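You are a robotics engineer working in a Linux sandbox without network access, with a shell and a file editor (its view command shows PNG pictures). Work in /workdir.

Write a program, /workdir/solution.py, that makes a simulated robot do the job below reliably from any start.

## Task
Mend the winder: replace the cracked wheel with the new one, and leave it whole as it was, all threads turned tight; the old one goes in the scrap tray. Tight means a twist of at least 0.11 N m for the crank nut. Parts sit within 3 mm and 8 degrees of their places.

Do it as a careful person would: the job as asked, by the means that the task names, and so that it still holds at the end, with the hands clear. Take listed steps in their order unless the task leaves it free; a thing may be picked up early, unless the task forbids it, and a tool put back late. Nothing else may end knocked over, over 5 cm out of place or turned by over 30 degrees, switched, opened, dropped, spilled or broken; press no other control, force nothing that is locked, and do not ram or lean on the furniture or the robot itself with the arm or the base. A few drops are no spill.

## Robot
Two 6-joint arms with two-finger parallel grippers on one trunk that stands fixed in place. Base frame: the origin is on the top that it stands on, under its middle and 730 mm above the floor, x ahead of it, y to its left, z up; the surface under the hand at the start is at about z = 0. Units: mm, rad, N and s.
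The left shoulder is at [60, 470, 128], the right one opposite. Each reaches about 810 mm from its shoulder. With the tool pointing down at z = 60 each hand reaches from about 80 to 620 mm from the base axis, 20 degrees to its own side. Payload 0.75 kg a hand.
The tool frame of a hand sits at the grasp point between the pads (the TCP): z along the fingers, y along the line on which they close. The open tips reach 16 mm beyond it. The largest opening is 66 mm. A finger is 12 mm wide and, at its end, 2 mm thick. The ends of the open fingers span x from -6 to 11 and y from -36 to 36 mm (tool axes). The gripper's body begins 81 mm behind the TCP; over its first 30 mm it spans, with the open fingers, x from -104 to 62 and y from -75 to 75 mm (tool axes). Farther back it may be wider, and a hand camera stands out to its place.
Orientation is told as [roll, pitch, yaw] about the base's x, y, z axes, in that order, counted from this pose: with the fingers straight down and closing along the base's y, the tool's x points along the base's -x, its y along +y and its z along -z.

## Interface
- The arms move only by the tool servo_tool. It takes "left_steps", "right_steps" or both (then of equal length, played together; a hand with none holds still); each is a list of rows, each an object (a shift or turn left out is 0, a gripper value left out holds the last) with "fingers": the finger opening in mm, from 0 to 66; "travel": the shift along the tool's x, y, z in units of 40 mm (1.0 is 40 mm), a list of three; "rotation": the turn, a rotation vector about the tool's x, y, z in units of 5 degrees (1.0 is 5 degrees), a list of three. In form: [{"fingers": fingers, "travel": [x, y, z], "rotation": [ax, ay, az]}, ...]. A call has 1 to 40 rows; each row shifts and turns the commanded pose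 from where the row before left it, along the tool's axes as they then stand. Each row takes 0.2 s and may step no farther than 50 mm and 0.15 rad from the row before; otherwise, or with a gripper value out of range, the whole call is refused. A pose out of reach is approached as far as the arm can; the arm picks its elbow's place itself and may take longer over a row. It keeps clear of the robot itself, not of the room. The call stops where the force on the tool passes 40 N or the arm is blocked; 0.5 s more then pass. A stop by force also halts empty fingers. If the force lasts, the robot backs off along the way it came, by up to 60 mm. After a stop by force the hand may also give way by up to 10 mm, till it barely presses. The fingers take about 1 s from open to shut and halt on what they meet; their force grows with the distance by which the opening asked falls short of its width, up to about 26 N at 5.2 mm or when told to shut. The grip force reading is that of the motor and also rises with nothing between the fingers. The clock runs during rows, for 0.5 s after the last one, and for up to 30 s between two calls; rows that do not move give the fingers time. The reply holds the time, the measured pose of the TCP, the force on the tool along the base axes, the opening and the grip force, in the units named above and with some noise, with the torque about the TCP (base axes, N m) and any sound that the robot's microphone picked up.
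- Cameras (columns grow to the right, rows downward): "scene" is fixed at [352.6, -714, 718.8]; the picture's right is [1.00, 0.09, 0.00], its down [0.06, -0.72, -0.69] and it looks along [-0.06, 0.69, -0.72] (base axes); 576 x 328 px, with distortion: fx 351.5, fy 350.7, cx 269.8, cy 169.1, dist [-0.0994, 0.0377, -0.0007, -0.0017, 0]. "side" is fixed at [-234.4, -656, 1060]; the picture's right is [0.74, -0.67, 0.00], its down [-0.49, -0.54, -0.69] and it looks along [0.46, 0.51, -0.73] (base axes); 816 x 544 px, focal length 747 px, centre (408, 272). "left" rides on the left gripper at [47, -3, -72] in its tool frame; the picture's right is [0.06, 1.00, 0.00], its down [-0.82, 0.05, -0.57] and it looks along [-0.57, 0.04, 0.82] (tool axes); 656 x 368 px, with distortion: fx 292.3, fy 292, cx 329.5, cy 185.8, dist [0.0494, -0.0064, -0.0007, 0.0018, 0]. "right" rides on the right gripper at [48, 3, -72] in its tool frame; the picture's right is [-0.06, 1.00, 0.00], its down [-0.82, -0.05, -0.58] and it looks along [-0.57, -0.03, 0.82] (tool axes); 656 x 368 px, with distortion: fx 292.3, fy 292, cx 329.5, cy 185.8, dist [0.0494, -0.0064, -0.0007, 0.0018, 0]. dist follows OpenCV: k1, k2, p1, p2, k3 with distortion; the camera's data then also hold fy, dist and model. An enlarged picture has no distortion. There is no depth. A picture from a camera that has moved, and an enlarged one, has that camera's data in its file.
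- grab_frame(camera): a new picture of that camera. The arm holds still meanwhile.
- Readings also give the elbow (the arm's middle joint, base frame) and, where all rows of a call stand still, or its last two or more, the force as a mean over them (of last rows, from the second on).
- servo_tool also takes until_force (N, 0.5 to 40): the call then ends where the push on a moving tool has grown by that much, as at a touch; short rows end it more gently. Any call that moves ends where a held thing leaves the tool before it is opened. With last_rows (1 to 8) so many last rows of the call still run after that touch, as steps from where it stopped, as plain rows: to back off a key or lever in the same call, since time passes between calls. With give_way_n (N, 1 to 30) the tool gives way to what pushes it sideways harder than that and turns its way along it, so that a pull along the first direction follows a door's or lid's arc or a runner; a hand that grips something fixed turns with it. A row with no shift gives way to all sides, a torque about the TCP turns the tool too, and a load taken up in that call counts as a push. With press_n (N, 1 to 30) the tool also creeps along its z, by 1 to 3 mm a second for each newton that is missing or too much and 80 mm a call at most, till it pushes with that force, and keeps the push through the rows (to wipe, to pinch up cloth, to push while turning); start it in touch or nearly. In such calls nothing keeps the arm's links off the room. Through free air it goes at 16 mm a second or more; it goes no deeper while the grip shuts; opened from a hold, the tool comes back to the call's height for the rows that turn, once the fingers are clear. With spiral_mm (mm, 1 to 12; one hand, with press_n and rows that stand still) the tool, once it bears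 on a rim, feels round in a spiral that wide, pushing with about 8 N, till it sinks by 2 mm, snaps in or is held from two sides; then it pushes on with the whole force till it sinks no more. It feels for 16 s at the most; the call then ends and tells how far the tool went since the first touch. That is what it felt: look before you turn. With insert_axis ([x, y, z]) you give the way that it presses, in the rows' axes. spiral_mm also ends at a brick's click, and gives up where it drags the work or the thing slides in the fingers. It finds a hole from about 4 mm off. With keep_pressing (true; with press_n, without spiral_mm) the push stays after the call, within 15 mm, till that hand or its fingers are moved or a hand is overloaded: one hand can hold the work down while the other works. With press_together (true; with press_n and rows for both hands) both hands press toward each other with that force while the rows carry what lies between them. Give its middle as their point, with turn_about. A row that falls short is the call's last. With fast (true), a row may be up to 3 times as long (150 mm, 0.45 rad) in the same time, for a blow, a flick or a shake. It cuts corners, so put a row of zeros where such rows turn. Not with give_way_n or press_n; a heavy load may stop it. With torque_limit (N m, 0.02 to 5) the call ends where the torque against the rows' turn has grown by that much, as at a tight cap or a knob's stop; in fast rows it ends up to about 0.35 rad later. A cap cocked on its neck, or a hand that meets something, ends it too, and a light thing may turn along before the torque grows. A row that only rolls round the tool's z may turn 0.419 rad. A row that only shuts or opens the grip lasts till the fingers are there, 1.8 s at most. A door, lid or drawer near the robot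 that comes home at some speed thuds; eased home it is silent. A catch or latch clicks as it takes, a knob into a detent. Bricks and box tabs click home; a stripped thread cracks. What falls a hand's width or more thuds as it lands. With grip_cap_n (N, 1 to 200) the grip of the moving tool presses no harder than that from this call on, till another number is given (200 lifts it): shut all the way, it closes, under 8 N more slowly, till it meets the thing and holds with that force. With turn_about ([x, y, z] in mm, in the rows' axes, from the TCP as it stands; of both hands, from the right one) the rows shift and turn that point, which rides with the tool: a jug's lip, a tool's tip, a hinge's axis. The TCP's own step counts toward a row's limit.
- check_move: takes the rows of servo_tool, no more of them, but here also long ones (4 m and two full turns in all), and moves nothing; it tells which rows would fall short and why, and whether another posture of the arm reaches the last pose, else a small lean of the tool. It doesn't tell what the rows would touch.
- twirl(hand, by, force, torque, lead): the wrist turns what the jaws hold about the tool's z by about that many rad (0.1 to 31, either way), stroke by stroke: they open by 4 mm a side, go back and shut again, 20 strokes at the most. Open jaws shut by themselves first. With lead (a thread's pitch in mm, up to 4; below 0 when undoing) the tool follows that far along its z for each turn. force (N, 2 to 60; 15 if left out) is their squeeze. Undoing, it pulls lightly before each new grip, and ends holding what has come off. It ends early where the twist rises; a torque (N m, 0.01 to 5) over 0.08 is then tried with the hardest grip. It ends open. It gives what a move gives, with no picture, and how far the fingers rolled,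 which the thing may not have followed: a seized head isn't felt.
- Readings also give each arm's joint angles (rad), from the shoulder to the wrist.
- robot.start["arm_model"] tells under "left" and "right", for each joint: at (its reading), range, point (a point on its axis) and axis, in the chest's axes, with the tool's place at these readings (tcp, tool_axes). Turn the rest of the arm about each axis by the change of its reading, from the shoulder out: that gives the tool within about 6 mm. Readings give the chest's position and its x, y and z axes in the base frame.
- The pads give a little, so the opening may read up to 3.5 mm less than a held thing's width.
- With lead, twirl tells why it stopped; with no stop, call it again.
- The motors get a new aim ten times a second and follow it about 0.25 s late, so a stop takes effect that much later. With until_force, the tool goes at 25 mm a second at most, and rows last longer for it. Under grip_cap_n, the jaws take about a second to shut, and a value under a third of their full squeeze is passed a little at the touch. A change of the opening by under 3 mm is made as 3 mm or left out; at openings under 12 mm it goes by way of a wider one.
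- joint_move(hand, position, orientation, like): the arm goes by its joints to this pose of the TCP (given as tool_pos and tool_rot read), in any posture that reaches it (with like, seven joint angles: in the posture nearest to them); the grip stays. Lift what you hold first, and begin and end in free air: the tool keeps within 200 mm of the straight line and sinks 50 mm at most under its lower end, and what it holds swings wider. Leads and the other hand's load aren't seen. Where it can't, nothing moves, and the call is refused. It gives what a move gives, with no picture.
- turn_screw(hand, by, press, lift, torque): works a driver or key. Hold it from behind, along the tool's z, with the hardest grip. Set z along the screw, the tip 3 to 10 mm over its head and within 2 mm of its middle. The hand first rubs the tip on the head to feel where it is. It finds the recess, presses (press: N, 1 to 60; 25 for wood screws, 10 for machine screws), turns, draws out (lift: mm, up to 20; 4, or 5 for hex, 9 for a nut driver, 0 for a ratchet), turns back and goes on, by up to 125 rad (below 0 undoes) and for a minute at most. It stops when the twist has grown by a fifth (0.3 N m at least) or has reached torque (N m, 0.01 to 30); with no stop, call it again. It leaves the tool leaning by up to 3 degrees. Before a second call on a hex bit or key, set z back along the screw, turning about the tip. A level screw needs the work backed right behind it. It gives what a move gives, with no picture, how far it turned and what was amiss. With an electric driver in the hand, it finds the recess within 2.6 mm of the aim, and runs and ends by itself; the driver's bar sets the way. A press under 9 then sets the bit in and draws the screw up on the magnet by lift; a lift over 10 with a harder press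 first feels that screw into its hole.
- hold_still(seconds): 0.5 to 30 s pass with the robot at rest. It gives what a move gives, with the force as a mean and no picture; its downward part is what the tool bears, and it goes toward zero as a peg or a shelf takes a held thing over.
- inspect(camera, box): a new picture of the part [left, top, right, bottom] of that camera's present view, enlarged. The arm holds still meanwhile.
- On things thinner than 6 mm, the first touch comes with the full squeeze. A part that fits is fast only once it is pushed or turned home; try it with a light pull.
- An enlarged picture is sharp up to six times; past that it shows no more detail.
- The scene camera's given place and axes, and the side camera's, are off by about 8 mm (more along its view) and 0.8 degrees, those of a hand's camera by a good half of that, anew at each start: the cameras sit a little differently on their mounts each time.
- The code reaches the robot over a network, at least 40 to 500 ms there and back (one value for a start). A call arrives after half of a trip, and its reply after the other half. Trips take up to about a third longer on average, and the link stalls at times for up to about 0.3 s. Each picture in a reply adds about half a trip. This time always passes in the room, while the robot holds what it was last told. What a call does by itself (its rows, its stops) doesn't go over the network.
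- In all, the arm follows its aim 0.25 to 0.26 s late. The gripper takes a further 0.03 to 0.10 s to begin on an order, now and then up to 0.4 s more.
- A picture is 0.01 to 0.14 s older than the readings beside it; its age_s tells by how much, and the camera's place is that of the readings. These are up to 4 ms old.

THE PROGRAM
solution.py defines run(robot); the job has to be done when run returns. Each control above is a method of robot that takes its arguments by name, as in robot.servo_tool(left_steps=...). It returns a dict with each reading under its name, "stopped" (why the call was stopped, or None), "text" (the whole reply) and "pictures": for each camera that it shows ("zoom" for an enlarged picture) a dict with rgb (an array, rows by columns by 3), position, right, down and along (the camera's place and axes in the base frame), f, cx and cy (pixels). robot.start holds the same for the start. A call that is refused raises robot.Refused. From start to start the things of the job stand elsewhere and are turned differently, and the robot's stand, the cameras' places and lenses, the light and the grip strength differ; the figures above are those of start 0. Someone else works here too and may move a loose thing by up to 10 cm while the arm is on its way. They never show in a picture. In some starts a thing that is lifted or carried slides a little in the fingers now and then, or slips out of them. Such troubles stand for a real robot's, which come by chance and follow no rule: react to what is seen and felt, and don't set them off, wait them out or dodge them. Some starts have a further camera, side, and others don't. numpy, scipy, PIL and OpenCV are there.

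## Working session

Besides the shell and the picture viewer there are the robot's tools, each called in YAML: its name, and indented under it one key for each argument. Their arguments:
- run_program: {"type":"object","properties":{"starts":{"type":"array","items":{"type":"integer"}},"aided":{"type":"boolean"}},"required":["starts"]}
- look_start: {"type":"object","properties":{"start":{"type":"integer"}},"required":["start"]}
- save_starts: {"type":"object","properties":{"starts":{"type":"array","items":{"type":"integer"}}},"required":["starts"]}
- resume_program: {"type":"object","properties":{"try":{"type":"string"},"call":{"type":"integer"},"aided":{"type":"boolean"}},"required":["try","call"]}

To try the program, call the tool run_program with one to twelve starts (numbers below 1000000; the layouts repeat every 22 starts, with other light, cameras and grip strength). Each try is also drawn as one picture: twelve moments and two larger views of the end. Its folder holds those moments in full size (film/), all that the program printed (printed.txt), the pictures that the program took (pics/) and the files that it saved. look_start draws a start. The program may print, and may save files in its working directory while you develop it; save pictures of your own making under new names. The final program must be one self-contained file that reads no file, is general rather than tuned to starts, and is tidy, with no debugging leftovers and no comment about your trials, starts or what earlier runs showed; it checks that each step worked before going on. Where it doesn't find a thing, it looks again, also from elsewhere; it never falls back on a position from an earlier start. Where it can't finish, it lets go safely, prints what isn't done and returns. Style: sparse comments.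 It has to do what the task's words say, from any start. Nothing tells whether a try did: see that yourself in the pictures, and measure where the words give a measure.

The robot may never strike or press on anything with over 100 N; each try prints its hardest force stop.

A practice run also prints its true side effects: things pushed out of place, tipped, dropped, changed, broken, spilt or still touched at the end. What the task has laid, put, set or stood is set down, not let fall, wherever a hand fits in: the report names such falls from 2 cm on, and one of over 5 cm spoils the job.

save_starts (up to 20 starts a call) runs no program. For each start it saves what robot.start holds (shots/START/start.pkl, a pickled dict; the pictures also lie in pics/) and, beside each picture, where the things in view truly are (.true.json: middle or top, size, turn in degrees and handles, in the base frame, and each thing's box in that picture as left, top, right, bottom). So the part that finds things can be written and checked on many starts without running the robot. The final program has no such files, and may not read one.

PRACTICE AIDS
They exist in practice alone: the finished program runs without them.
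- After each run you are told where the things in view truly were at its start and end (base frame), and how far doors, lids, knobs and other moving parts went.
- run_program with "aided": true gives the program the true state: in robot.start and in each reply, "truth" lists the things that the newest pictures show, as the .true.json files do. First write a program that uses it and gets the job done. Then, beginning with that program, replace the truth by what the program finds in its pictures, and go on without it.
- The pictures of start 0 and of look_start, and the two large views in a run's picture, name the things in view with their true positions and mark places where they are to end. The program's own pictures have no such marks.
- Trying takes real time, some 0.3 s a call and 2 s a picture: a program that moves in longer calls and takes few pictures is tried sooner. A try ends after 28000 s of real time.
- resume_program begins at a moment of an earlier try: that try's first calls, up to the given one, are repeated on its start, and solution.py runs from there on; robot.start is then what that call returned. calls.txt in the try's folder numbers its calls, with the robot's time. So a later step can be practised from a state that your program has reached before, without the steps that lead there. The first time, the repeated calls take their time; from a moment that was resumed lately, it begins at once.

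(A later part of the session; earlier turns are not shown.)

```bash
cd /workdir && sed -n 58,85p src/c_vision.py; cat src/d_arm.py src/e_world.py
```

```text
    return cv2.remap(image, pixels[..., 0], pixels[..., 1], cv2.INTER_LINEAR)


def likeness(tones, colour):
    """How well the hue matches, from 0 to 1."""
    hue = np.array(PALETTE[colour][:2], np.float32)
    size = np.linalg.norm(hue)
    if size < 0.1:
        return np.exp(-np.square(tones[..., :2] / 0.16).sum(-1) / 2)
    along = tones[..., :2] @ hue / size
    across = tones[..., 0] * hue[1] / size - tones[..., 1] * hue[0] / size
    return np.clip(along / size * 3 - 1, 0, 1) * np.exp(-np.square(across / (0.06 + 0.16 * size)) / 2)


def cast(scene, rays):
    """Depth and colour of what each ray meets; a scene is a list of (model, pose in the camera)."""
    depth, colour = np.full(len(rays), np.inf), np.full(len(rays), COLOUR["table"])
    for model, T in scene:
        for at, half, is_round, paint in model.solids:
            M = inv(T @ at)
            eye, d = M[:3, 3], rays @ M[:3, :3].T
            d[np.abs(d) < 1e-9] = 1e-9
            a, b = (-half - eye) / d, (half - eye) / d
            enter, leave = np.minimum(a, b).max(1), np.maximum(a, b).min(1)
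            if is_round:
                A, B = np.square(d[:, :2]).sum(1), d[:, :2] @ eye[:2]
                root = np.sqrt(np.maximum(B * B - A * (eye[:2] @ eye[:2] - half[0] ** 2), 0))
                enter, leave = np.maximum(enter, (-B - root) / A), np.minimum(leave, (root - B) / A)
# ---------------------------------------------------------------- arms

JOINTS = [0, 1, 3, 4, 5, 6]
TOOL_LENGTH = 200
CLOSE_REACH, EASY_REACH, FULL_REACH = 210, 560, 606
TRUNK_SLOPE = 0.27
HAND_CORNERS = np.array([(0, -75, -96), (0, 75, -96), (-104, 0, -96)])
LEAST_STEP = 0.0012
# Calibration of an arm: joint offsets, sag of the joints, shift of the base, pose of the camera's mount.
CALIBRATION_SPREAD = np.r_[[0.015] * 3, [0.04] * 3, [0.008] * 6, [3.0] * 3, [0.3] * 3, [0.007] * 3]


def tool_pose(position, yaw, lean=(0, 0)):
    """The tool pointing down; `lean` is how far its back end tips toward x and y."""
    return pose(position, turn([-lean[1], lean[0], 0]) @ turn([0, 0, yaw]) @ DOWN)


def on_grid(T):
    """The robot keeps its commanded place to a tenth of a millimetre."""
    return pose(T[:3, 3].round(1), T[:3, :3])


class Arm:
    def __init__(self, robot, name):
        self.robot, self.name = robot, name
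        start = robot.start
        model = start["arm_model"][name]
        chest = pose(start["chest position"], np.array(start["chest axes"]).T)
        self.home = np.array(model["at"])[JOINTS]
        self.limits = np.array(model["range"])[JOINTS]
        self.pivots = apply(chest, np.array(model["point"])[JOINTS])
        self.axes = unit(np.array(model["axis"])[JOINTS] @ chest[:3, :3].T)
        self.home_tool = chest @ pose(model["tcp"], Rotation.from_matrix(np.array(model["tool_axes"]).T).as_matrix())
        self.shoulder = self.pivots[1]
        self.side = np.sign(self.shoulder[1])
        self.calibration = np.zeros(len(CALIBRATION_SPREAD))
        # A joint trails its command by an offset, plus or minus its play.
        self.lag = np.array([[0, -0.016, -0.013, 0, 0, 0], [0.005, 0.0125, 0.0055, 0.0045, 0.005, 0.006]]).T
        self.lag_cov = np.tile(np.diag([0.004, 0.0015]) ** 2, (6, 1, 1))
        self.held, self.grip, self.held_width = None, EYE, 0
        self.read(start)
        self.lens = View(start["pictures"][name])
        self.mount = inv(self.told) @ self.lens.told
        self.lose_command()

    def chain(self, q):
        """The tool's pose as the robot would read it, and its Jacobian."""
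        T, axes, pivots = EYE, [], []
        for axis, pivot, angle in zip(self.axes, self.pivots, q - self.home):
            axes.append(T[:3, :3] @ axis)
            pivots.append(apply(T, pivot))
            R = turn(axis * angle)
            T = T @ pose(pivot - R @ pivot, R)
        T = T @ self.home_tool
        return T, np.vstack([np.cross(axes, T[:3, 3] - np.array(pivots)).T, np.array(axes).T])

    def tool(self, q=None, calibration=None):
        """The tool's true pose."""
        q = self.q if q is None else q
        c = self.calibration if calibration is None else calibration
        return pose(c[12:15]) @ self.chain(q + c[:6] + c[6:12] * self.chain(q)[1][2] / 300)[0]

    def camera_mount(self, calibration=None):
        return twist((self.calibration if calibration is None else calibration)[15:]) @ self.mount

    def camera(self, calibration=None):
        return self.tool(calibration=calibration) @ self.camera_mount(calibration)

    def solve(self, goal, q, forward):
        scale = np.r_[1, 1, 1, 200, 200, 200]
        for _ in range(40):
            T = forward(q)
            error = np.r_[goal[:3, 3] - T[:3, 3], axis_angle(goal[:3, :3] @ T[:3, :3].T)] * scale
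            if np.abs(error).max() < 0.02:
                break
            slope = self.chain(q)[1] * scale[:, None]
            step = np.linalg.solve(slope.T @ slope + 4 * np.eye(6), slope.T @ error)
            q = np.clip(q + step * min(1, 0.3 / np.abs(step).max()), *self.limits.T)
        return q, np.abs(error).max()

    def read(self, reply):
        self.reply = reply
        told = pose(reply[self.name + "_tool_pos"],
                    Rotation.from_euler("xyz", reply[self.name + "_tool_rot"]).as_matrix() @ DOWN)
        self.told = told
        self.q = self.solve(told, np.array(reply[self.name + "_joint angles"])[JOINTS], lambda q: self.chain(q)[0])[0]
        self.gap = reply[self.name + "_finger_gap"]

    def at_ease(self):
        """The command that just holds the arm where it is."""
        return self.chain(self.q + self.lag[:, 0])[0]

    def lose_command(self):
        """After a call that was cut short, the commanded pose can only be guessed."""
        self.command = self.at_ease()
        self.lag_cov[:, 0, 0] += self.lag[:, 1] ** 2
        self.in_step = False

    def regain_command(self):
        if self.in_step:
            return
        self.command = on_grid(self.at_ease())
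        angles = Rotation.from_matrix(self.command[:3, :3] @ DOWN).as_euler("xyz")
        self.read(self.robot.joint_move(hand=self.name, position=self.command[:3, 3].tolist(),
                                        orientation=angles.tolist(), like=self.reply[self.name + "_joint angles"]))
        self.lag[:, 0] = [0, -0.016, -0.013, 0, 0, 0]
        self.lag_cov[:, 0, 0] = 0.004 ** 2
        self.in_step = True

    def servo(self, rows):
        reply = self.robot.servo_tool(**{self.name + "_steps": rows})
        self.read(reply)
        cut_short = bool(reply["stopped"]) or "out of reach" in reply["text"]
        if cut_short:
            self.lose_command()
        if self.held and not self.holds():
            raise Trouble(f"the {self.held.name} slipped out of the fingers")
        if cut_short:
            raise Trouble(f"the {self.name} arm was stopped: {reply['stopped'] or 'out of reach'}")

    def holds(self):
        return bool(self.held) and self.gap > self.held_width - 8 and "left the tool" not in str(self.reply["stopped"])

    def push(self):
        """How hard the hand is being pushed up."""
        return self.reply[self.name + "_force"][2]

    def twist_felt(self):
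        """The torque against a clockwise roll, the wrist's friction included."""
        return -np.dot(self.reply[self.name + "_torque"], self.told[:3, 2])

    def row(self, step):
        self.command = on_grid(self.command @ twist(step))
        return {"travel": (step[:3] / 40).tolist(), "rotation": (np.degrees(step[3:]) / 5).tolist()}

    def rows_to(self, target):
        origin, change = self.command, between(self.command, target)
        count = int(max(np.linalg.norm(change[:3]) / 48, np.linalg.norm(change[3:]) / 0.145)) + 1
        return [self.row(between(self.command, on_grid(origin @ twist(change * (i + 1) / count))))
                for i in range(count)]

    def follow(self, path, learn=True, urge=0):
        """Take the joints along the path, leading each one by its lag."""
        rows, mark, way = [], self.q.copy(), np.zeros(6)
        for q in path:
            moved = np.abs(q - mark) > LEAST_STEP
            way[moved], mark[moved] = np.sign(q - mark)[moved], q[moved]
            rows += self.rows_to(self.chain(q + self.lag[:, 0] + way * (self.lag[:, 1] + urge))[0])
        rows.append({})
        before = self.q
        for i in range(0, len(rows), 40):
            self.servo(rows[i:i + 40])
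        self.lag_cov[:, 0, 0] += 0.0007 ** 2 + (0.004 * np.linalg.norm((self.q - before)[:3])) ** 2
        for j in np.nonzero(learn * (way * (self.q - before) > 0.002))[0]:
            h = np.array([1, way[j]])
            gain = self.lag_cov[j] @ h / (h @ self.lag_cov[j] @ h + 0.003 ** 2)
            self.lag[j] += gain * np.clip((path[-1] - self.q + way * urge)[j], -0.015, 0.015)
            self.lag_cov[j] -= np.outer(gain, h @ self.lag_cov[j])

    def unpack(self, T):
        """Position, yaw and lean, with the yaw in the range that this wrist covers."""
        back = -T[:3, 2]
        lean = unit(back[:2]) * np.arccos(np.clip(back[2], -1, 1))
        yaw = heading(pose(R=turn([lean[1], -lean[0], 0]) @ T[:3, :3] @ DOWN))
        middle = self.bearing(T)
        return np.r_[T[:3, 3], middle + wrap(yaw - middle), lean]

    def bearing(self, T):
        """The tool's yaw at this place when the wrist is not rolled."""
        return np.arctan2(*(T[1::-1, 3] - self.shoulder[1::-1]))

    def way(self, start, goal, pace):
        here, there = self.unpack(start), self.unpack(goal)
        change = there - here
        count = int(max(np.linalg.norm(change[:3]) / pace, np.linalg.norm(change[3:]) / 0.11)) + 1
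        return [tool_pose(p[:3], p[3], p[4:]) for p in np.linspace(here, there, count + 1)[1:]]

    def path(self, goals, pace):
        q, path = self.q, []
        for start, goal in zip([self.tool(), *goals], goals):
            for T in self.way(start, goal, pace):
                q, error = self.solve(T, q, self.tool)
                if error > 3:
                    raise Trouble(f"the {self.name} hand cannot reach {T[:3, 3].round()}")
                path.append(q)
        return path

    def glide(self, *goals, pace=20, learn=True):
        self.regain_command()
        self.follow(self.path(goals, pace), learn)

    def trim(self, error, point):
        """The joint steps that undo a small error; the sticky shoulder stays if the wrist can make up for it."""
        slope = self.chain(self.q)[1]
        slope[:3] += np.cross(slope[3:].T, self.tool()[:3, :3] @ point).T
        scale = np.r_[1, 1, 1, 20, 20, 20]
        step = np.linalg.lstsq(slope * scale[:, None] * [1, 0, 1, 1, 1, 1], error * scale, rcond=1e-9)[0]
        return step if np.linalg.norm((error - slope @ step)[3:]) < 0.018 else np.linalg.solve(slope, error)

    def settle(self, goal, across=0.8, upright=1.5, point=(0, 0, 12)):
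        """Move until a point of the tool is within these distances of where the goal puts it."""
        self.regain_command()
        stuck = np.zeros(6)
        for tries_left in range(8, -1, -1):
            here, before = self.tool(), self.q
            error = np.r_[apply(goal, point) - apply(here, point), axis_angle(goal[:3, :3] @ here[:3, :3].T)]
            aligned = np.linalg.norm(error[3:]) < 0.03
            slack = 0 if tries_left else 3
            if aligned and np.hypot(*error[:2]) < across + slack and abs(error[2]) < upright + slack:
                say('settled in', 8 - tries_left, error[:3].round(1), (error[3:] * 1e3).round())  # dev
                return
            if error[2] < -3 and self.push() > 10 and tries_left < 8:
                raise Trouble(f"the {self.name} hand meets something")
            if not aligned or np.linalg.norm(error[:3]) > 7:
                self.glide(goal, pace=8)
                continue
            step = self.trim(error, point)
            stuck *= stuck * step > 0
            self.follow([before + step], urge=0.003 * np.abs(stuck))
            stuck = (stuck + np.sign(step)) * (np.abs(step) > LEAST_STEP) * (np.abs(self.q - before) < 0.0015)
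        raise Trouble(f"the {self.name} hand does not get to its place")

    def eased(self, T):
        """The pose, moved off the trunk and leaned toward the shoulder as far as is needed to reach it."""
        T = flat(x=self.crowding(T)) @ T
        point = self.unpack(T)
        toward = unit(self.shoulder[:2] - point[:2])
        while self.stretch(T) > EASY_REACH + 15 and np.linalg.norm(point[4:]) < 0.9:
            point[4:] += 0.02 * toward
            T = tool_pose(point[:3], point[3], point[4:])
        return T

    def stretch(self, T):
        return np.linalg.norm(apply(T, [0, 0, -TOOL_LENGTH]) - self.shoulder)

    def crowding(self, T):
        """How far the wrist lies behind the line that keeps the arm off the trunk."""
        x, y, _ = apply(T, [0, 0, -TOOL_LENGTH]) - self.shoulder
        return max(-TRUNK_SLOPE * y * self.side - x, 0)

    def wrist(self, T):
        """The wrist's roll in this pose, and the sine of its downward bend."""
        x, y, z = unit(apply(T, [0, 0, -TOOL_LENGTH]) - self.shoulder)
        forearm = turn([0, 0, np.arctan2(y, x)]) @ turn([0, np.arccos(min(self.stretch(T) / FULL_REACH, 1))
                                                         - np.arcsin(z), 0])
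        hinge = np.cross(forearm[:, 0], T[:3, 2])
        rough = self.unpack(T)[3] - self.bearing(T)
        return rough + wrap(np.arctan2(-hinge @ T[:3, 0], hinge @ T[:3, 1]) - rough), hinge @ forearm[:, 1]

    def strain(self, T):
        """Zero where the arm takes this pose with ease."""
        roll, bend = self.wrist(T)
        off_shoulder = np.linalg.norm(apply(T, HAND_CORNERS) - self.shoulder, axis=1).min()
        return (max(self.stretch(T) - EASY_REACH, CLOSE_REACH - self.stretch(T), 0) + 2 * self.crowding(T)
                + 200 * max(abs(roll) - 2.85, 0) + 300 * max(0.35 - bend, 0) + max(150 - off_shoulder, 0))

    def fingers(self, opening):
        """The lead on the joints is taken back first, or the arm would creep on."""
        self.servo(self.rows_to(self.at_ease()) + [{"fingers": float(opening)}, {}])

    def rolled(self):
        """How far the wrist is turned from its middle, anticlockwise as seen from above."""
        return self.q[5] * np.sign(-self.axes[5] @ self.home_tool[:3, 2])

    def roll(self, angle, rise=0.0, opening=None):
        self.regain_command()
        count = int(abs(angle) / 0.41) + 1
        rises = np.diff(np.linspace(0, rise, count + 1).round(1))
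        rows = [self.row(-np.array([0, 0, up, 0, 0, angle / count])) for up in rises]
        self.servo(([{"fingers": opening}] if opening else []) + rows + [{}])

    def picture(self, box=None):
        if box is None:
            reply = self.robot.grab_frame(camera=self.name)
        else:
            reply = self.robot.inspect(camera=self.name, box=[int(v) for v in box])
        if self.name + "_tool_pos" in reply:
            self.read(reply)
        view = View(reply["pictures"][self.name if box is None else "zoom"])
        view.hide_fingers(self.camera_mount(), self.gap)
        return view

    def close_up(self, points):
        return self.picture(zoom_box(self.lens, apply(inv(self.camera()), points)))

    def fit_fingers(self):
        view = self.picture((120, 50, 540, 286))
        view.clear[:] = 1
        model, expected = finger_model(self.gap), inv(view.told) @ self.told
        fit = fit_edges(view, model, expected, spread(6, 8, 0.006, 0.009), (), dark_outline(view, model, expected), 2)
        report('mount', fit)  # dev
        return fit

    def find_mount(self):
        """Measure where the camera sits on the hand, by the outline of the fingers against a light ground."""
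        fits = [self.fit_fingers()]
        for shift in ((-15, 50 * self.side, 0), (-15, -90 * self.side, 0)):
            if fits[-1].share < 0.85:
                self.glide(self.eased(flat(*shift) @ self.tool()))
                fits.append(self.fit_fingers())
        best = max(fits, key=lambda fit: fit.count)
        if best.share < 0.65:
            raise Trouble(f"the {self.name} camera does not make out its fingers")
        self.mount = inv(best.pose)


# ---------------------------------------------------------------- what is known

ANY_TURN = np.radians(np.arange(-180, 180, 15))
LEANS = np.array([-0.45, -0.3, -0.15, 0, 0.15, 0.3, 0.45])
RIGHTING_LEAN = 0.9


class Thing:
    """`patterns`, turned by `yaws`, find it in a wide view."""

    def __init__(self, name, model, patterns=(), yaws=(0.0,)):
        self.name, self.model, self.patterns, self.yaws = name, model, patterns, yaws
        self.pose = None

    def corners(self):
        return apply(self.pose, self.model.corners())


class Stance:
    """A way for a part to lie. It is gripped over `width`, with its point `pinch` at the tool's point `bite`."""

    def __init__(self, model, width, pinch, bite=(2, 0, 16), frame=EYE):
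        self.model, self.width, self.pinch, self.bite, self.frame = model, width, pinch, np.array(bite), frame
        self.skin = model.skin()
        at, _, is_round, _ = model.solids[0]
        self.is_round = is_round and tilt(at) < 0.1
        points = grid(*[np.arange(-80, 81, 5.0)] * 2)
        self.sole = np.c_[points, np.zeros(len(points))][surface([(model, EYE)], points) > 0]


def toppled(model, width, pinch, yaw, tip, height):
    """The stance of a part that is turned by `yaw` and then tipped toward +y, with `pinch` over the origin."""
    frame = pose((0, 0, height), turn([-tip, 0, 0]) @ turn([0, 0, yaw])) @ inv(pose(pinch))
    return Stance(model.moved(frame), width, (0, 0, height), (4.5, 0, 12.5), frame)


class Part(Thing):
    """A thing that is carried. Its first stance is the upright one; if it swivels in the grip, it hangs by `droop`."""

    def __init__(self, name, seat, stances, patterns=(), droop=0):
        super().__init__(name, None, patterns)
        self.seat, self.stances, self.droop = seat, stances, droop
        self.span = 15 + np.ptp(stances[0].sole) / 2
        self.lie(0)

    def lie(self, index):
        self.toppled, self.stance = index, self.stances[index]
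        self.model, self.width, self.sole = self.stance.model, self.stance.width, self.stance.sole

    def hold(self, yaw, lean=0.0):
        """The tool's pose in the part's frame; it leans about the line on which the fingers close."""
        return flat(*self.stance.pinch, yaw) @ pose(R=DOWN @ turn([0, lean, 0])) @ pose(-self.stance.bite)

    def holds(self, leans=LEANS):
        yaws = ANY_TURN if self.stance.is_round else [QUARTER, -QUARTER]
        return [self.hold(*each) for each in grid(yaws, leans)]

    def righting_holds(self):
        """The hand leans far toward the toppled part's top, and so has room to turn it back by a quarter."""
        return [self.hold(yaw - QUARTER, -RIGHTING_LEAN) for yaw in (ANY_TURN if self.stance.is_round else [0])]

    def tip_back(self, hold):
        """Take the next stance; gives its frame in that of the last one."""
        upright = hold @ inv(self.hold(-QUARTER, -RIGHTING_LEAN)) @ self.stance.frame
        self.lie(1 if self.stance.is_round else 0)
        return upright @ inv(self.stance.frame)


def make_nut():
    return Part("nut", THREAD_END, [Stance(nut_model(), 26, (0, 0, 3.5), (0, 0, 16)),
                                    toppled(nut_model(True, True), 26, (0, 0, 7.5), 0, QUARTER, 12.8),
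                                    toppled(nut_model(False, True), 26, (0, 0, 7.5), 0, np.pi, 6.5)])


def make_crank():
    m = crank_model()
    on_side = [toppled(m, 17, (0, HANDLE, 34), yaw, 1.76, 11.1) for yaw in (QUARTER, -QUARTER)]
    on_end = toppled(m, 32, (0, 4, 7), 0, 1.62, 56)
    return Part("crank", CRANK_SEAT, [Stance(m, 32, (0, 8, 2)), *on_side, on_end], droop=52)


def make_wheel(name, colour, patterns):
    return Part(name, WHEEL_SEAT, [Stance(wheel_model(colour), 40, (0, 0, 15.5))], patterns)


class World:
    """A Kalman filter over the poses of the things and the calibration of the arms."""

    def __init__(self, arms, things):
        self.arms, self.things = arms, things
        sizes = [len(CALIBRATION_SPREAD)] * len(arms) + [6] * len(things)
        self.slot = {item: slice(end - size, end) for item, size, end in zip(arms + things, sizes, np.cumsum(sizes))}
        self.cov = np.zeros((sum(sizes), sum(sizes)))
        self.last_posture = {arm: arm.q for arm in arms}
        for arm in arms:
            self.loosen(arm, np.diag(CALIBRATION_SPREAD ** 2))

    def loosen(self, item, cov):
        slot = self.slot[item]
        self.cov[slot, slot][:len(cov), :len(cov)] += cov

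    def put(self, thing, T, cov):
        thing.pose = T
        self.cov[self.slot[thing], :] = self.cov[:, self.slot[thing]] = 0
        self.loosen(thing, cov)

    def placed(self, without=None):
        return [(thing.model, thing.pose) for thing in self.things if thing.pose is not None and thing is not without]

    def scene(self, arm, without=None):
        to_camera = inv(arm.camera())
        held = [] if arm.held in (None, without) else [(arm.held.model, arm.tool() @ arm.grip)]
        return [(model, to_camera @ T) for model, T in self.placed(without) + held]

    def room(self, points, without=None):
        return np.min([model.distance(apply(inv(T), points)) for model, T in self.placed(without)], 0)

    def resting(self, thing, x, y, yaw):
        """The pose in which a part would lie here: on the lowest plane over what is under it."""
        points = apply(flat(x, y, 0, yaw), thing.sole)[:, :2]
        middle = points.mean(0)
        a, b, c = linprog([0, 0, 1], -np.c_[points - middle, np.ones(len(points))],
                          -surface(self.placed(thing), points), bounds=[(-0.6, 0.6)] * 2 + [(0, None)]).x
        return pose((x, y, c + np.dot([a, b], [x, y] - middle)), turn(np.arctan([b, -a, 0])) @ turn([0, 0, yaw]))

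    def expect(self, arm, thing):
        """The thing's pose in the camera, and how that changes with the filter's state."""
        moved = np.linalg.norm(arm.q - self.last_posture[arm])
        self.last_posture[arm] = arm.q
        self.loosen(arm, np.eye(6) * (0.003 * min(moved, 0.7)) ** 2)
        expected = inv(arm.camera()) @ thing.pose
        slope = np.zeros((6, len(self.cov)))
        slope[:, self.slot[thing]] = np.eye(6)
        for i, nudge in enumerate(np.diag(CALIBRATION_SPREAD * 1e-3)):
            nudged = inv(arm.camera(arm.calibration + nudge)) @ thing.pose
            slope[:, self.slot[arm].start + i] = between(expected, nudged) / nudge[i]
        return expected, slope, slope @ self.cov @ slope.T + spread(0.1, 0.1, 0.0005, 0.0005)

    def correct(self, arm, thing, fit):
        for last in (False, True):
            expected, slope, cov = self.expect(arm, thing)
            gain = self.cov @ slope.T @ np.linalg.inv(cov)
            change = gain @ between(expected, fit.pose)
            for each in self.arms:
                each.calibration = each.calibration + change[self.slot[each]]
            for each in self.things:
                if each.pose is not None:
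                    each.pose = each.pose @ twist(change[self.slot[each]])
            if last:
                self.cov -= gain @ (cov - fit.cov) @ gain.T

    def observe(self, arm, view, thing, reach=5, least=0.55, places=(), fewest=20):
        """Fit the thing in the picture, and learn from a good fit."""
        expected, _, cov = self.expect(arm, thing)
        starts = [inv(arm.camera()) @ place for place in places]
        fit = best_fit(view, thing.model, expected, cov, self.scene(arm, thing), reach, starts)
        report(thing.name, fit)  # dev
        if fit.share < least or fit.count < fewest:
            return False
        self.correct(arm, thing, fit)
        say('   ', thing.name, p6(thing.pose), '| tool', p6(arm.tool()))  # dev
        return True

    def observe_held(self, arm, view, cov, reach, least=0.55):
        expected = inv(arm.camera_mount()) @ arm.grip
        fit = best_fit(view, arm.held.model, expected, cov, self.scene(arm, arm.held), reach)
        report('held ' + arm.held.name, fit)  # dev
        if fit.share < least or fit.count < 20:
            return False
        arm.grip = arm.camera_mount() @ fit.pose
        say('    grip', p6(inv(arm.grip)))  # dev
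        return True
```

```bash
cd /workdir && cat src/f_work.py
```

```text
# ---------------------------------------------------------------- looking, moving and handling

ALL_ROUND = np.radians(np.arange(-180, 180, 10))


def leeway(T, across=4):
    """How far a part that is thought to lie like this may differ."""
    on_level_ground = tilt(T) < 0.015 and T[2, 3] < TRAY_FLOOR + 3
    return spread(across, 1, 0.004, 0.1) if on_level_ground else spread(across, 4, 0.08 + tilt(T) / 5, 0.1)


def levelled(T):
    return flat(*T[:3, 3], heading(T)) if tilt(T) < 0.06 else T


def backed_off(tool):
    return raised(tool @ pose((0, 0, -30)), 20)


def winder_patterns(wheel):
    plate = slab(65, -175, 75, 35)
    faces = {"yellow": [(42, 80, hue_of("yellow", "wood"), disc(50, 75))], None: [],
             "white": [(42, 80, lambda tones: brightness(tones) + off_board(tones), disc(50, 65))]}
    return [(26, 190, hue_of("plate", "yellow", "red"), plate), (26, 190, off_board, plate)] + faces[wheel]


class Workplace:
    def __init__(self, robot):
        self.robot = robot
        self.left, self.right = self.arms = [Arm(robot, "left"), Arm(robot, "right")]
        self.board = Thing("board", board_model())
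        self.winder = Thing("winder", winder_model("yellow"), winder_patterns("yellow"), ALL_ROUND)
        self.tray = Thing("tray", tray_model(), [(34, 150, blueness, slab(81, -81, 81, 0))],
                          np.radians(np.arange(-45, 45, 5)))
        self.nut, self.crank = make_nut(), make_crank()
        self.old_wheel = make_wheel("cracked wheel", "yellow", [(12, 76, hue_of("yellow"), disc(50, 75))])
        self.new_wheel = make_wheel("new wheel", "white", [(12, 76, whiteness, disc(50, 75)),
                                                           (10, 60, darkness, rim(50, 57)),
                                                           (8, 80, off_board, disc(50, 80, 10))])
        self.world = World(self.arms, [self.board, self.winder, self.tray, self.nut, self.crank,
                                       self.old_wheel, self.new_wheel])
        self.mounted = [self.old_wheel, self.crank, self.nut]
        self.active = self.stray = None
        self.bad_spots = []

    # ------------------------------------------------------------ places and ways

    def on_winder(self, x=0, y=0, z=0, yaw=0):
        return flat(*self.winder.pose[:2, 3], 0, heading(self.winder.pose)) @ flat(x, y, z, yaw)

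    def over_axle(self, z, yaw, x=0, y=0):
        return self.on_winder(x, y) @ tool_pose((0, 0, z), yaw)

    def off_axle(self, T):
        return np.linalg.norm(T[:2, 3] - self.winder.pose[:2, 3])

    def passes_over(self, arm, poses):
        """Whether the hand and its load are well above all that stands under them."""
        tops = np.vstack([apply(T, model.corners()) for model, T in self.world.placed()])
        hand = hand_points(arm.gap)
        if arm.held:
            hand = np.vstack([hand, apply(arm.grip, arm.held.sole[::3]), (0, 0, 16 + arm.held.droop)])
        points = np.vstack([apply(T, hand) for T in poses])
        tops = tops[tops[:, 2] + 12 > points[:, 2].min()]
        return points[:, 2].min() > 68 and not ((cdist(points[:, :2], tops[:, :2]) < 28)
                                                & (points[:, 2:] < tops[:, 2] + 12)).any()

    def clear_of(self, arm, T):
        """The pose, raised over what stands there and made reachable."""
        for rise in range(0, 300, 8):
            above = arm.eased(raised(T, rise))
            if self.passes_over(arm, [above]):
                break
        return above

    def move(self, arm, goal):
        """Up, across at the least safe height, and down."""
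        here, way = arm.tool(), []
        if np.linalg.norm(here[:2, 3] - goal[:2, 3]) > 10 or np.linalg.norm(between(here, goal)[3:]) > 0.3:
            for height in range(88, 300, 8):
                ends = [T if T[2, 3] > height - 3 else arm.eased(raised(T, height - T[2, 3])) for T in (here, goal)]
                if self.passes_over(arm, ends[:1] + arm.way(*ends, 20)):
                    break
            way = [T for T in ends if T is not here and T is not goal]
        arm.glide(*way, goal, pace=22 if arm.held else 35)

    def rest(self, arm):
        self.move(arm, tool_pose((125, 290 * arm.side, 105), -QUARTER * arm.side))

    def travel(self, arm, goal):
        """One arm works at a time; the other waits at its own side."""
        if self.active not in (None, arm):
            self.rest(self.active)
        self.active = arm
        self.move(arm, goal)

    # ------------------------------------------------------------ looking

    def look(self, arm, thing, **options):
        view = arm.close_up(thing.corners()) if thing in (self.nut, self.crank) else arm.picture()
        return self.world.observe(arm, view, thing, **options)

    def winder_bears(self, wheel):
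        self.winder.model, self.winder.patterns = winder_model(wheel), winder_patterns(wheel)

    def winder_moved(self, before):
        for part in self.mounted:
            if part.pose is not None:
                part.pose = self.winder.pose @ inv(before) @ part.pose

    def look_at_winder(self, arm, slide=2.0):
        """From here, or else from places near by; the hand comes back."""
        before, here = self.winder.pose, arm.tool()
        for shift in (None, (-15, 40, 15), (-15, -40, 25)):
            if shift:
                self.move(arm, self.clear_of(arm, flat(*shift) @ here))
            view = arm.picture()
            for doubt in (slide, 8):
                self.world.loosen(self.winder, spread(doubt, 0, 0, doubt / 100))
                if self.world.observe(arm, view, self.winder, 4 + 2 * doubt):
                    self.winder_moved(before)
                    return self.move(arm, self.clear_of(arm, here)) if shift else None
        raise Trouble("the winder is not where it stood")

    def sees_grip(self, arm, turn_doubt=0.03):
        for doubt in (1, 3):
            view = arm.close_up(apply(arm.tool() @ arm.grip, arm.held.model.corners()))
            if self.world.observe_held(arm, view, spread(1.5, 1.5, 0.04, turn_doubt) * doubt ** 2, 3.5 * doubt):
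                return True
        return False

    def check_grip(self, arm, turn_doubt=0.03):
        if not self.sees_grip(arm, turn_doubt):
            raise Trouble(f"the {arm.held.name} is not held as it should be")

    def views(self, arm, thing, height, aside=(0, 0)):
        """Pictures round the thing's last place and then all over the arm's side of the table."""
        if arm.gap < 60:
            arm.fingers(66)
        spots = [thing.pose[:2, 3] + aside + shift for shift in ((0, 0), (0, 90), (0, -90), (-90, 0), (60, 0))]
        for x, y in spots + list(grid([210, 360], np.array([0, 150, 300]) * arm.side)):
            spot = min(x, self.winder.pose[0, 3] + 70), y + 35 * arm.side
            goal = self.clear_of(arm, tool_pose((*spot, height), -QUARTER * arm.side))
            if arm.strain(goal) > 30 or spot[1] * arm.side < -120:
                continue
            self.travel(arm, goal)
            yield arm.picture(), (x, y)
        raise Trouble(f"the {thing.name} was not found")

    def likely_places(self, arm, view, thing, centre, yaws):
        places = match_patterns([(view, arm.camera())], thing.patterns, centre, 170, yaws)
        say('candidates', np.round(places, 2).tolist())  # dev
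        return [place[1:] for place in places if place[0] > 0.25]

    def find_winder(self, arm, doubt):
        winder, before = self.winder, self.winder.pose
        self.world.loosen(winder, spread(doubt, 0, 0, doubt / 200))
        for view, centre in self.views(arm, winder, 220, (0, 50 * (arm.side - 1))):
            near, far = [], []
            for x, y, yaw in self.likely_places(arm, view, winder, centre, heading(before) + winder.yaws):
                place = flat(x, y, before[2, 3], yaw)
                shift = between(before, place)
                (near if np.hypot(*shift[:2]) < 50 and abs(shift[5]) < 0.25 else far).append(place)
            if self.world.observe(arm, view, winder, 22, 0.7, near, 80):
                return self.winder_moved(before)
            for place in far + near:
                self.world.put(winder, place, spread(20, 0.01, 1e-4, 0.12))
                if self.world.observe(arm, view, winder, 22, 0.7, fewest=80):
                    return self.winder_moved(before)
            winder.pose = before

    def find_tray(self, arm):
        for view, centre in self.views(arm, self.tray, 185):
            for x, y, yaw in self.likely_places(arm, view, self.tray, centre, self.tray.yaws):
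                self.tray.pose = flat(x, y, BOARD_TOP, yaw)
                return

    def wheel_sightings(self, arm, view, wheel, centre):
        """For each place where the wheel's pattern is seen, the ways in which it may lie there."""
        eye = arm.camera()[:3, 3]
        for *seen, _ in self.likely_places(arm, view, wheel, centre, wheel.yaws):
            slant, z = (eye[:2] - seen) / (eye[2] - 12), 0
            for _ in range(3):
                spot = seen + slant * z
                z = np.median(surface(self.world.placed(wheel), wheel.sole[:, :2] + spot))
            poses = [self.world.resting(wheel, *spot, 0)]
            if tilt(poses[0]) > 0.01:
                poses.append(flat(*spot, z))
            if self.off_axle(flat(*(seen + slant * 50))) < 60:
                perched = [self.on_winder(z=STUD_TOP - 8) @ pose(R=turn([*tips, 0])) for tips in ring(0.8, 10)[0]]
                poses += [self.on_winder(z=wheel.seat), self.world.resting(wheel, *(seen + slant * 55), 0), *perched]
            yield [(0, T) for T in poses]

    def small_sightings(self, arm, view, part, centre):
        """For each place where the part's colours show, the ways in which it may lie there."""
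        to_camera, gains = inv(arm.camera()), colour_gains(view, self.world.scene(arm, part))
        ground = Relief(self.world.placed(part), centre)
        spots = centre + grid(*[np.arange(-170, 171, 5)] * 2)
        spots = np.c_[spots, ground.under(spots)]
        spots = spots[(spots[:, 0] > 60) & (spots[:, 0] < self.winder.pose[0, 3] + 125) & (spots[:, 2] <= STUD_TOP)]
        unexplained = np.max([np.maximum(gains[c], 0) for c in np.unique(part.stance.skin[2])], 0)
        pixels = np.clip(view.project(apply(to_camera, spots + [0, 0, 10])), -9, 9999)
        strength = sample(cv2.GaussianBlur(unexplained, (0, 0), 10), pixels[None])[0]
        for _ in range(3):
            if strength.max() < 0.05:
                return
            peak = spots[strength.argmax()]
            strength[np.linalg.norm(spots[:, :2] - peak[:2], axis=1) < 1.2 * part.span], guesses = 0, []
            for index, stance in enumerate(part.stances):
                def score(places):
                    seen = colour_score(view, gains, stance.skin, to_camera @ ground.lay(stance.skin[0], places))
                    return seen * np.square(apply(to_camera, peak)).sum() - 0.2 * np.hypot(*places[:, 3:].T)

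                span = [part.span, part.span, np.pi, 0.4, 0.4]
                value, place = search(score, [*peak[:2], 0, 0, 0], span, [6, 6, 0.25, 0.15, 0.15])
                guesses += [(value, T, index) for T in ground.ways_to_lie(stance, place)]
            best = max(guess[0] for guess in guesses)
            say('sighting', [(float(round(s, 2)), i, p6(T)) for s, T, i in guesses if s > best - 0.1])  # dev
            if best > 0.12:
                yield [(index, T) for s, T, index in guesses if s > best - 0.1]

    def recognise(self, arm, part, guesses, across, view=None):
        """Fit a loose part, starting from the guess (stance, pose) that suits the picture best."""
        is_small = part in (self.nut, self.crank)
        if part is self.nut:
            guesses = guesses + [(2 - index, T @ flat(yaw=np.pi)) for index, T in guesses]
        if is_small:
            view = arm.close_up(np.vstack([apply(T, part.stances[index].model.corners()) for index, T in guesses]))
        view, scene, last = view or arm.picture(), self.world.scene(arm, part), (part.toppled, part.pose)

        def fit(index, T):
            return best_fit(view, part.stances[index].model, inv(arm.camera()) @ T, leeway(T, across), scene, 9)

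        def merit(guess):
            found = fit(*guess)
            say('   guess', guess[0], p6(guess[1]), found.count, round(found.share, 2))  # dev
            return found.share * (min(found.count, 50) if is_small else found.count)

        index, T = max(guesses, key=merit) if len(guesses) > 1 else guesses[0]
        if not is_small and tilt(T) > 0.3:
            seen = fit(0, T).pose
            index, T = max([(0, arm.camera() @ each) for each in (seen, mirrored(seen))], key=merit)
        part.lie(index)
        self.world.put(part, T, leeway(T, across))
        if not self.world.observe(arm, view, part, 9, 0.6, fewest=40):
            part.lie(last[0])
            part.pose = last[1]
            return False
        if part is self.nut and is_reversed(view, inv(arm.camera()) @ part.pose @ part.stance.frame):
            part.lie(2 - index)
            self.world.put(part, part.pose @ flat(yaw=np.pi), leeway(part.pose, 2))
        return True

    def find_part(self, arm, part):
        sightings = self.wheel_sightings if part.patterns else self.small_sightings
        for view, centre in self.views(arm, part, 175):
            if any(self.recognise(arm, part, guesses, 8, view) for guesses in sightings(arm, view, part, centre)):
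                return

    # ------------------------------------------------------------ handling

    def mishaps_near(self, T):
        return sum(np.linalg.norm(T[:2, 3] - spot) < 60 for spot in self.bad_spots)

    def awkwardness(self, arm, thing, hold, place=None):
        """Near zero for a hold that leaves the hand room and does not strain the arm."""
        T, points = (levelled(thing.pose) if place is None else place) @ hold, hand_points(thing.width + 16)
        margin = np.where(points[:, 2] < -70, 25, 10)
        crowding = np.maximum(margin - self.world.room(apply(T, points), thing), 0).sum()
        return crowding + arm.strain(T) + arm.strain(backed_off(T)) + 10 * tilt(hold)

    def best_hold(self, arm, thing, yaw, holds, turning_cost=1):
        def cost(hold):
            return self.awkwardness(arm, thing, hold) + turning_cost * abs(arm.unpack(thing.pose @ hold)[3] - yaw)

        if thing.toppled and not self.mishaps_near(thing.pose):
            righting = min(thing.righting_holds(), key=cost)
            if cost(righting) < 35:
                return righting
        return min(holds or thing.holds(), key=cost)

    def pick(self, arm, thing, yaw, holds=None, orient=None):
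        """Take a part, with the hand near this yaw, looking at it again until it is right under the hand."""
        hold = self.best_hold(arm, thing, yaw, holds)
        for looks in range(5):
            above = backed_off(levelled(thing.pose) @ hold)
            arm.fingers(thing.width + 16)
            self.travel(arm, above)
            seen = self.recognise(arm, thing, [(thing.toppled, thing.pose)], 4)
            if not seen:
                self.find_part(arm, thing)
            if thing.toppled and thing is not self.stray:
                self.stray = thing
                raise Trouble(f"the {thing.name} has toppled")
            if seen and orient:
                orient(arm)
            hold = self.best_hold(arm, thing, arm.unpack(above)[3], holds, 1 + 3 * looks)
            goal = levelled(thing.pose) @ hold
            shift = between(above, backed_off(goal))
            if seen and np.linalg.norm(shift[:3]) < 12 and np.linalg.norm(shift[3:]) < 0.8:
                break
        else:
            raise Trouble(f"the {thing.name} does not keep still")
        arm.settle(raised(goal, 18), 1.5, 3)
        arm.settle(goal, 1, 1)
        say('pick', between(goal, arm.tool()))  # dev
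        arm.fingers(0)
        if abs(arm.gap - thing.width + 1.5) > 4:
            raise Trouble(f"the fingers missed the {thing.name}")
        self.carry(arm, thing, inv(arm.tool()) @ levelled(thing.pose))
        self.lift(arm)
        if tilt(hold) > RIGHTING_LEAN - 0.1:
            arm.grip = arm.grip @ thing.tip_back(hold)

    def carry(self, arm, thing, grip):
        arm.held, arm.grip, arm.held_width, thing.pose = thing, grip, thing.width, None
        arm.grip[1, 3] = 0
        arm.lag_cov[1:3, 0, 0] += 0.003 ** 2
        if thing in self.mounted:
            self.mounted.remove(thing)

    def lift(self, arm):
        """Straight up, and slowly, until the load is off the stud or the ground."""
        load = arm.tool() @ arm.grip
        rise = 20
        if self.off_axle(load) < 15:
            rise = STUD_TOP + 12 - load[2, 3]
            self.world.loosen(self.winder, spread(2, 0, 0, 0.02))
        if rise > 0:
            arm.glide(raised(arm.tool(), rise), pace=4.5, learn=False)

    def let_go(self, arm):
        thing, arm.held = arm.held, None
        self.world.put(thing, levelled(arm.tool() @ arm.grip), spread(2, 2, 0.03, 0.05))
        arm.fingers(arm.held_width + 13)
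        arm.lag_cov[1:3, 0, 0] += 0.003 ** 2
        arm.glide(raised(arm.tool(), 50), pace=12)

    def height_over(self, arm, seat):
        return (arm.tool() @ arm.grip)[2, 3] - seat[2, 3]

    def set_down(self, arm, place):
        """Where the grip cannot be seen, the load is lowered by feel, and in an arc if it may be hanging."""
        thing, heights = arm.held, np.arange(16, -9, -3.5)
        self.travel(arm, raised(place @ inv(arm.grip), max(35, thing.droop + 6)))
        if tilt(arm.grip) < 0.55 and self.sees_grip(arm):
            heights = [-1.5, -4]
        elif tilt(arm.grip) < 0.55 and thing.droop and not thing.toppled:
            arc = [(0, 1 - np.cos(angle), np.sin(angle) + 0.05) for angle in np.linspace(QUARTER, 0.4, 7)]
            arm.glide(*[place @ flat(*np.multiply(thing.droop, p)) @ inv(arm.grip) for p in arc], pace=6, learn=False)
        goal = place @ inv(arm.grip)
        arm.settle(raised(goal, max(heights[0] + 6, 8)), 3, 2.5)
        for wanted in heights:
            arm.glide(raised(goal, wanted), pace=3, learn=False)
            height = self.height_over(arm, place)
            say('set down', p6(arm.tool() @ arm.grip), wanted, round(height, 1), arm.push())  # dev
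            if height < 1 or (height > wanted + 1.5 and arm.push() > 5):
                break
        else:
            if height > 8:
                raise Trouble(f"the {thing.name} does not get down")
        self.let_go(arm)
        thing.pose = self.world.resting(thing, *thing.pose[:2, 3], heading(thing.pose))

    def park(self, arm, spots, other_arm=None):
        """Set the load down at the best of these spots: roomy, level, near the winder and easy to take up again."""
        thing, hold, tool = arm.held, inv(arm.grip), arm.tool()
        later = thing.righting_holds() if thing.toppled else [thing.hold(QUARTER) if thing is self.crank else hold]
        holds = [hold, max(later, key=lambda each: each[:3, 1] @ hold[:3, 1])]

        def heights(place):
            return surface(self.world.placed(), apply(place, thing.sole)[:, :2])

        def costs(place):
            yield 0.02 * self.off_axle(place) + 0.3 * abs(arm.unpack(place @ hold)[3] - arm.unpack(tool)[3])
            yield 30 * self.mishaps_near(place)
            for each in holds:
                yield 5 * max(abs(arm.wrist(place @ each)[0]) - 2.3, 0) + arm.strain(place @ each) / 2
            if other_arm:
                yield 0.3 * other_arm.strain(tool_pose(place[:3, 3] + [0, 0, 30], 0))
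            ground = apply(raised(place, 10), thing.sole)
            room = self.world.room(ground, self.board).min()
            yield 0.3 * max(35 - room, 0) + 4 * max(10 - room, 0) + max(16 - self.world.room(ground).min(), 0)
            under = heights(place)
            yield 5 * np.ptp(under) + 20 * max(under.max() - BOARD_TOP, 0)
            for each in holds:
                yield self.awkwardness(arm, thing, each, raised(place, under.max())) / 2

        best = cheapest([flat(*spot, 0, heading(tool @ arm.grip) + yaw) for spot in spots for yaw in ANY_TURN], costs)
        self.set_down(arm, raised(best, heights(best).max()))

    def put_aside(self, arm):
        spots = grid(range(110, 250, 15), range(150, 330, 20)) * [1, arm.side]
        if arm.held.toppled or tilt(arm.grip) > 0.55:
            spots = grid(range(110, 420, 25), range(130, 420, 25)) * [1, arm.side]
        self.park(arm, spots[np.linalg.norm(spots - arm.shoulder[:2], axis=1) > 175])

    def slip_on(self, arm, seat, entry, play):
        """Lower the held part onto its seat; where it catches, lift it and try a little to the side."""
        for shift in np.vstack([np.zeros((2, 2)), ring(play, 5)[0], ring(2 * play, 6)[0]]):
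            goal = seat @ flat(*shift) @ inv(arm.grip)
            arm.settle(raised(goal, entry + 3), play / 2, 1.5, arm.grip[:3, 3])
            height, pushes = self.height_over(arm, seat), 0
            for _ in range(15):
                wanted = max(height - (5 if entry - height < 10 else 9), -1.5)
                pushes += wanted < -1
                arm.glide(raised(goal, wanted), pace=2, learn=False)
                height = self.height_over(arm, seat)
                say('slip', p6(inv(seat) @ arm.tool() @ arm.grip), 'wanted', round(wanted, 1), arm.reply[arm.name + '_force'])  # dev
                if height < 0 or pushes > 1 or (height > wanted + 1.5 and arm.push() > 4):
                    break
            if height < 2.5:
                return
            arm.glide(raised(goal, height + 5), learn=False)
            entry = height
            self.check_grip(arm, 0.002 if arm.held is not self.crank else 0.03)
        raise Trouble(f"the {arm.held.name} does not go on")
```

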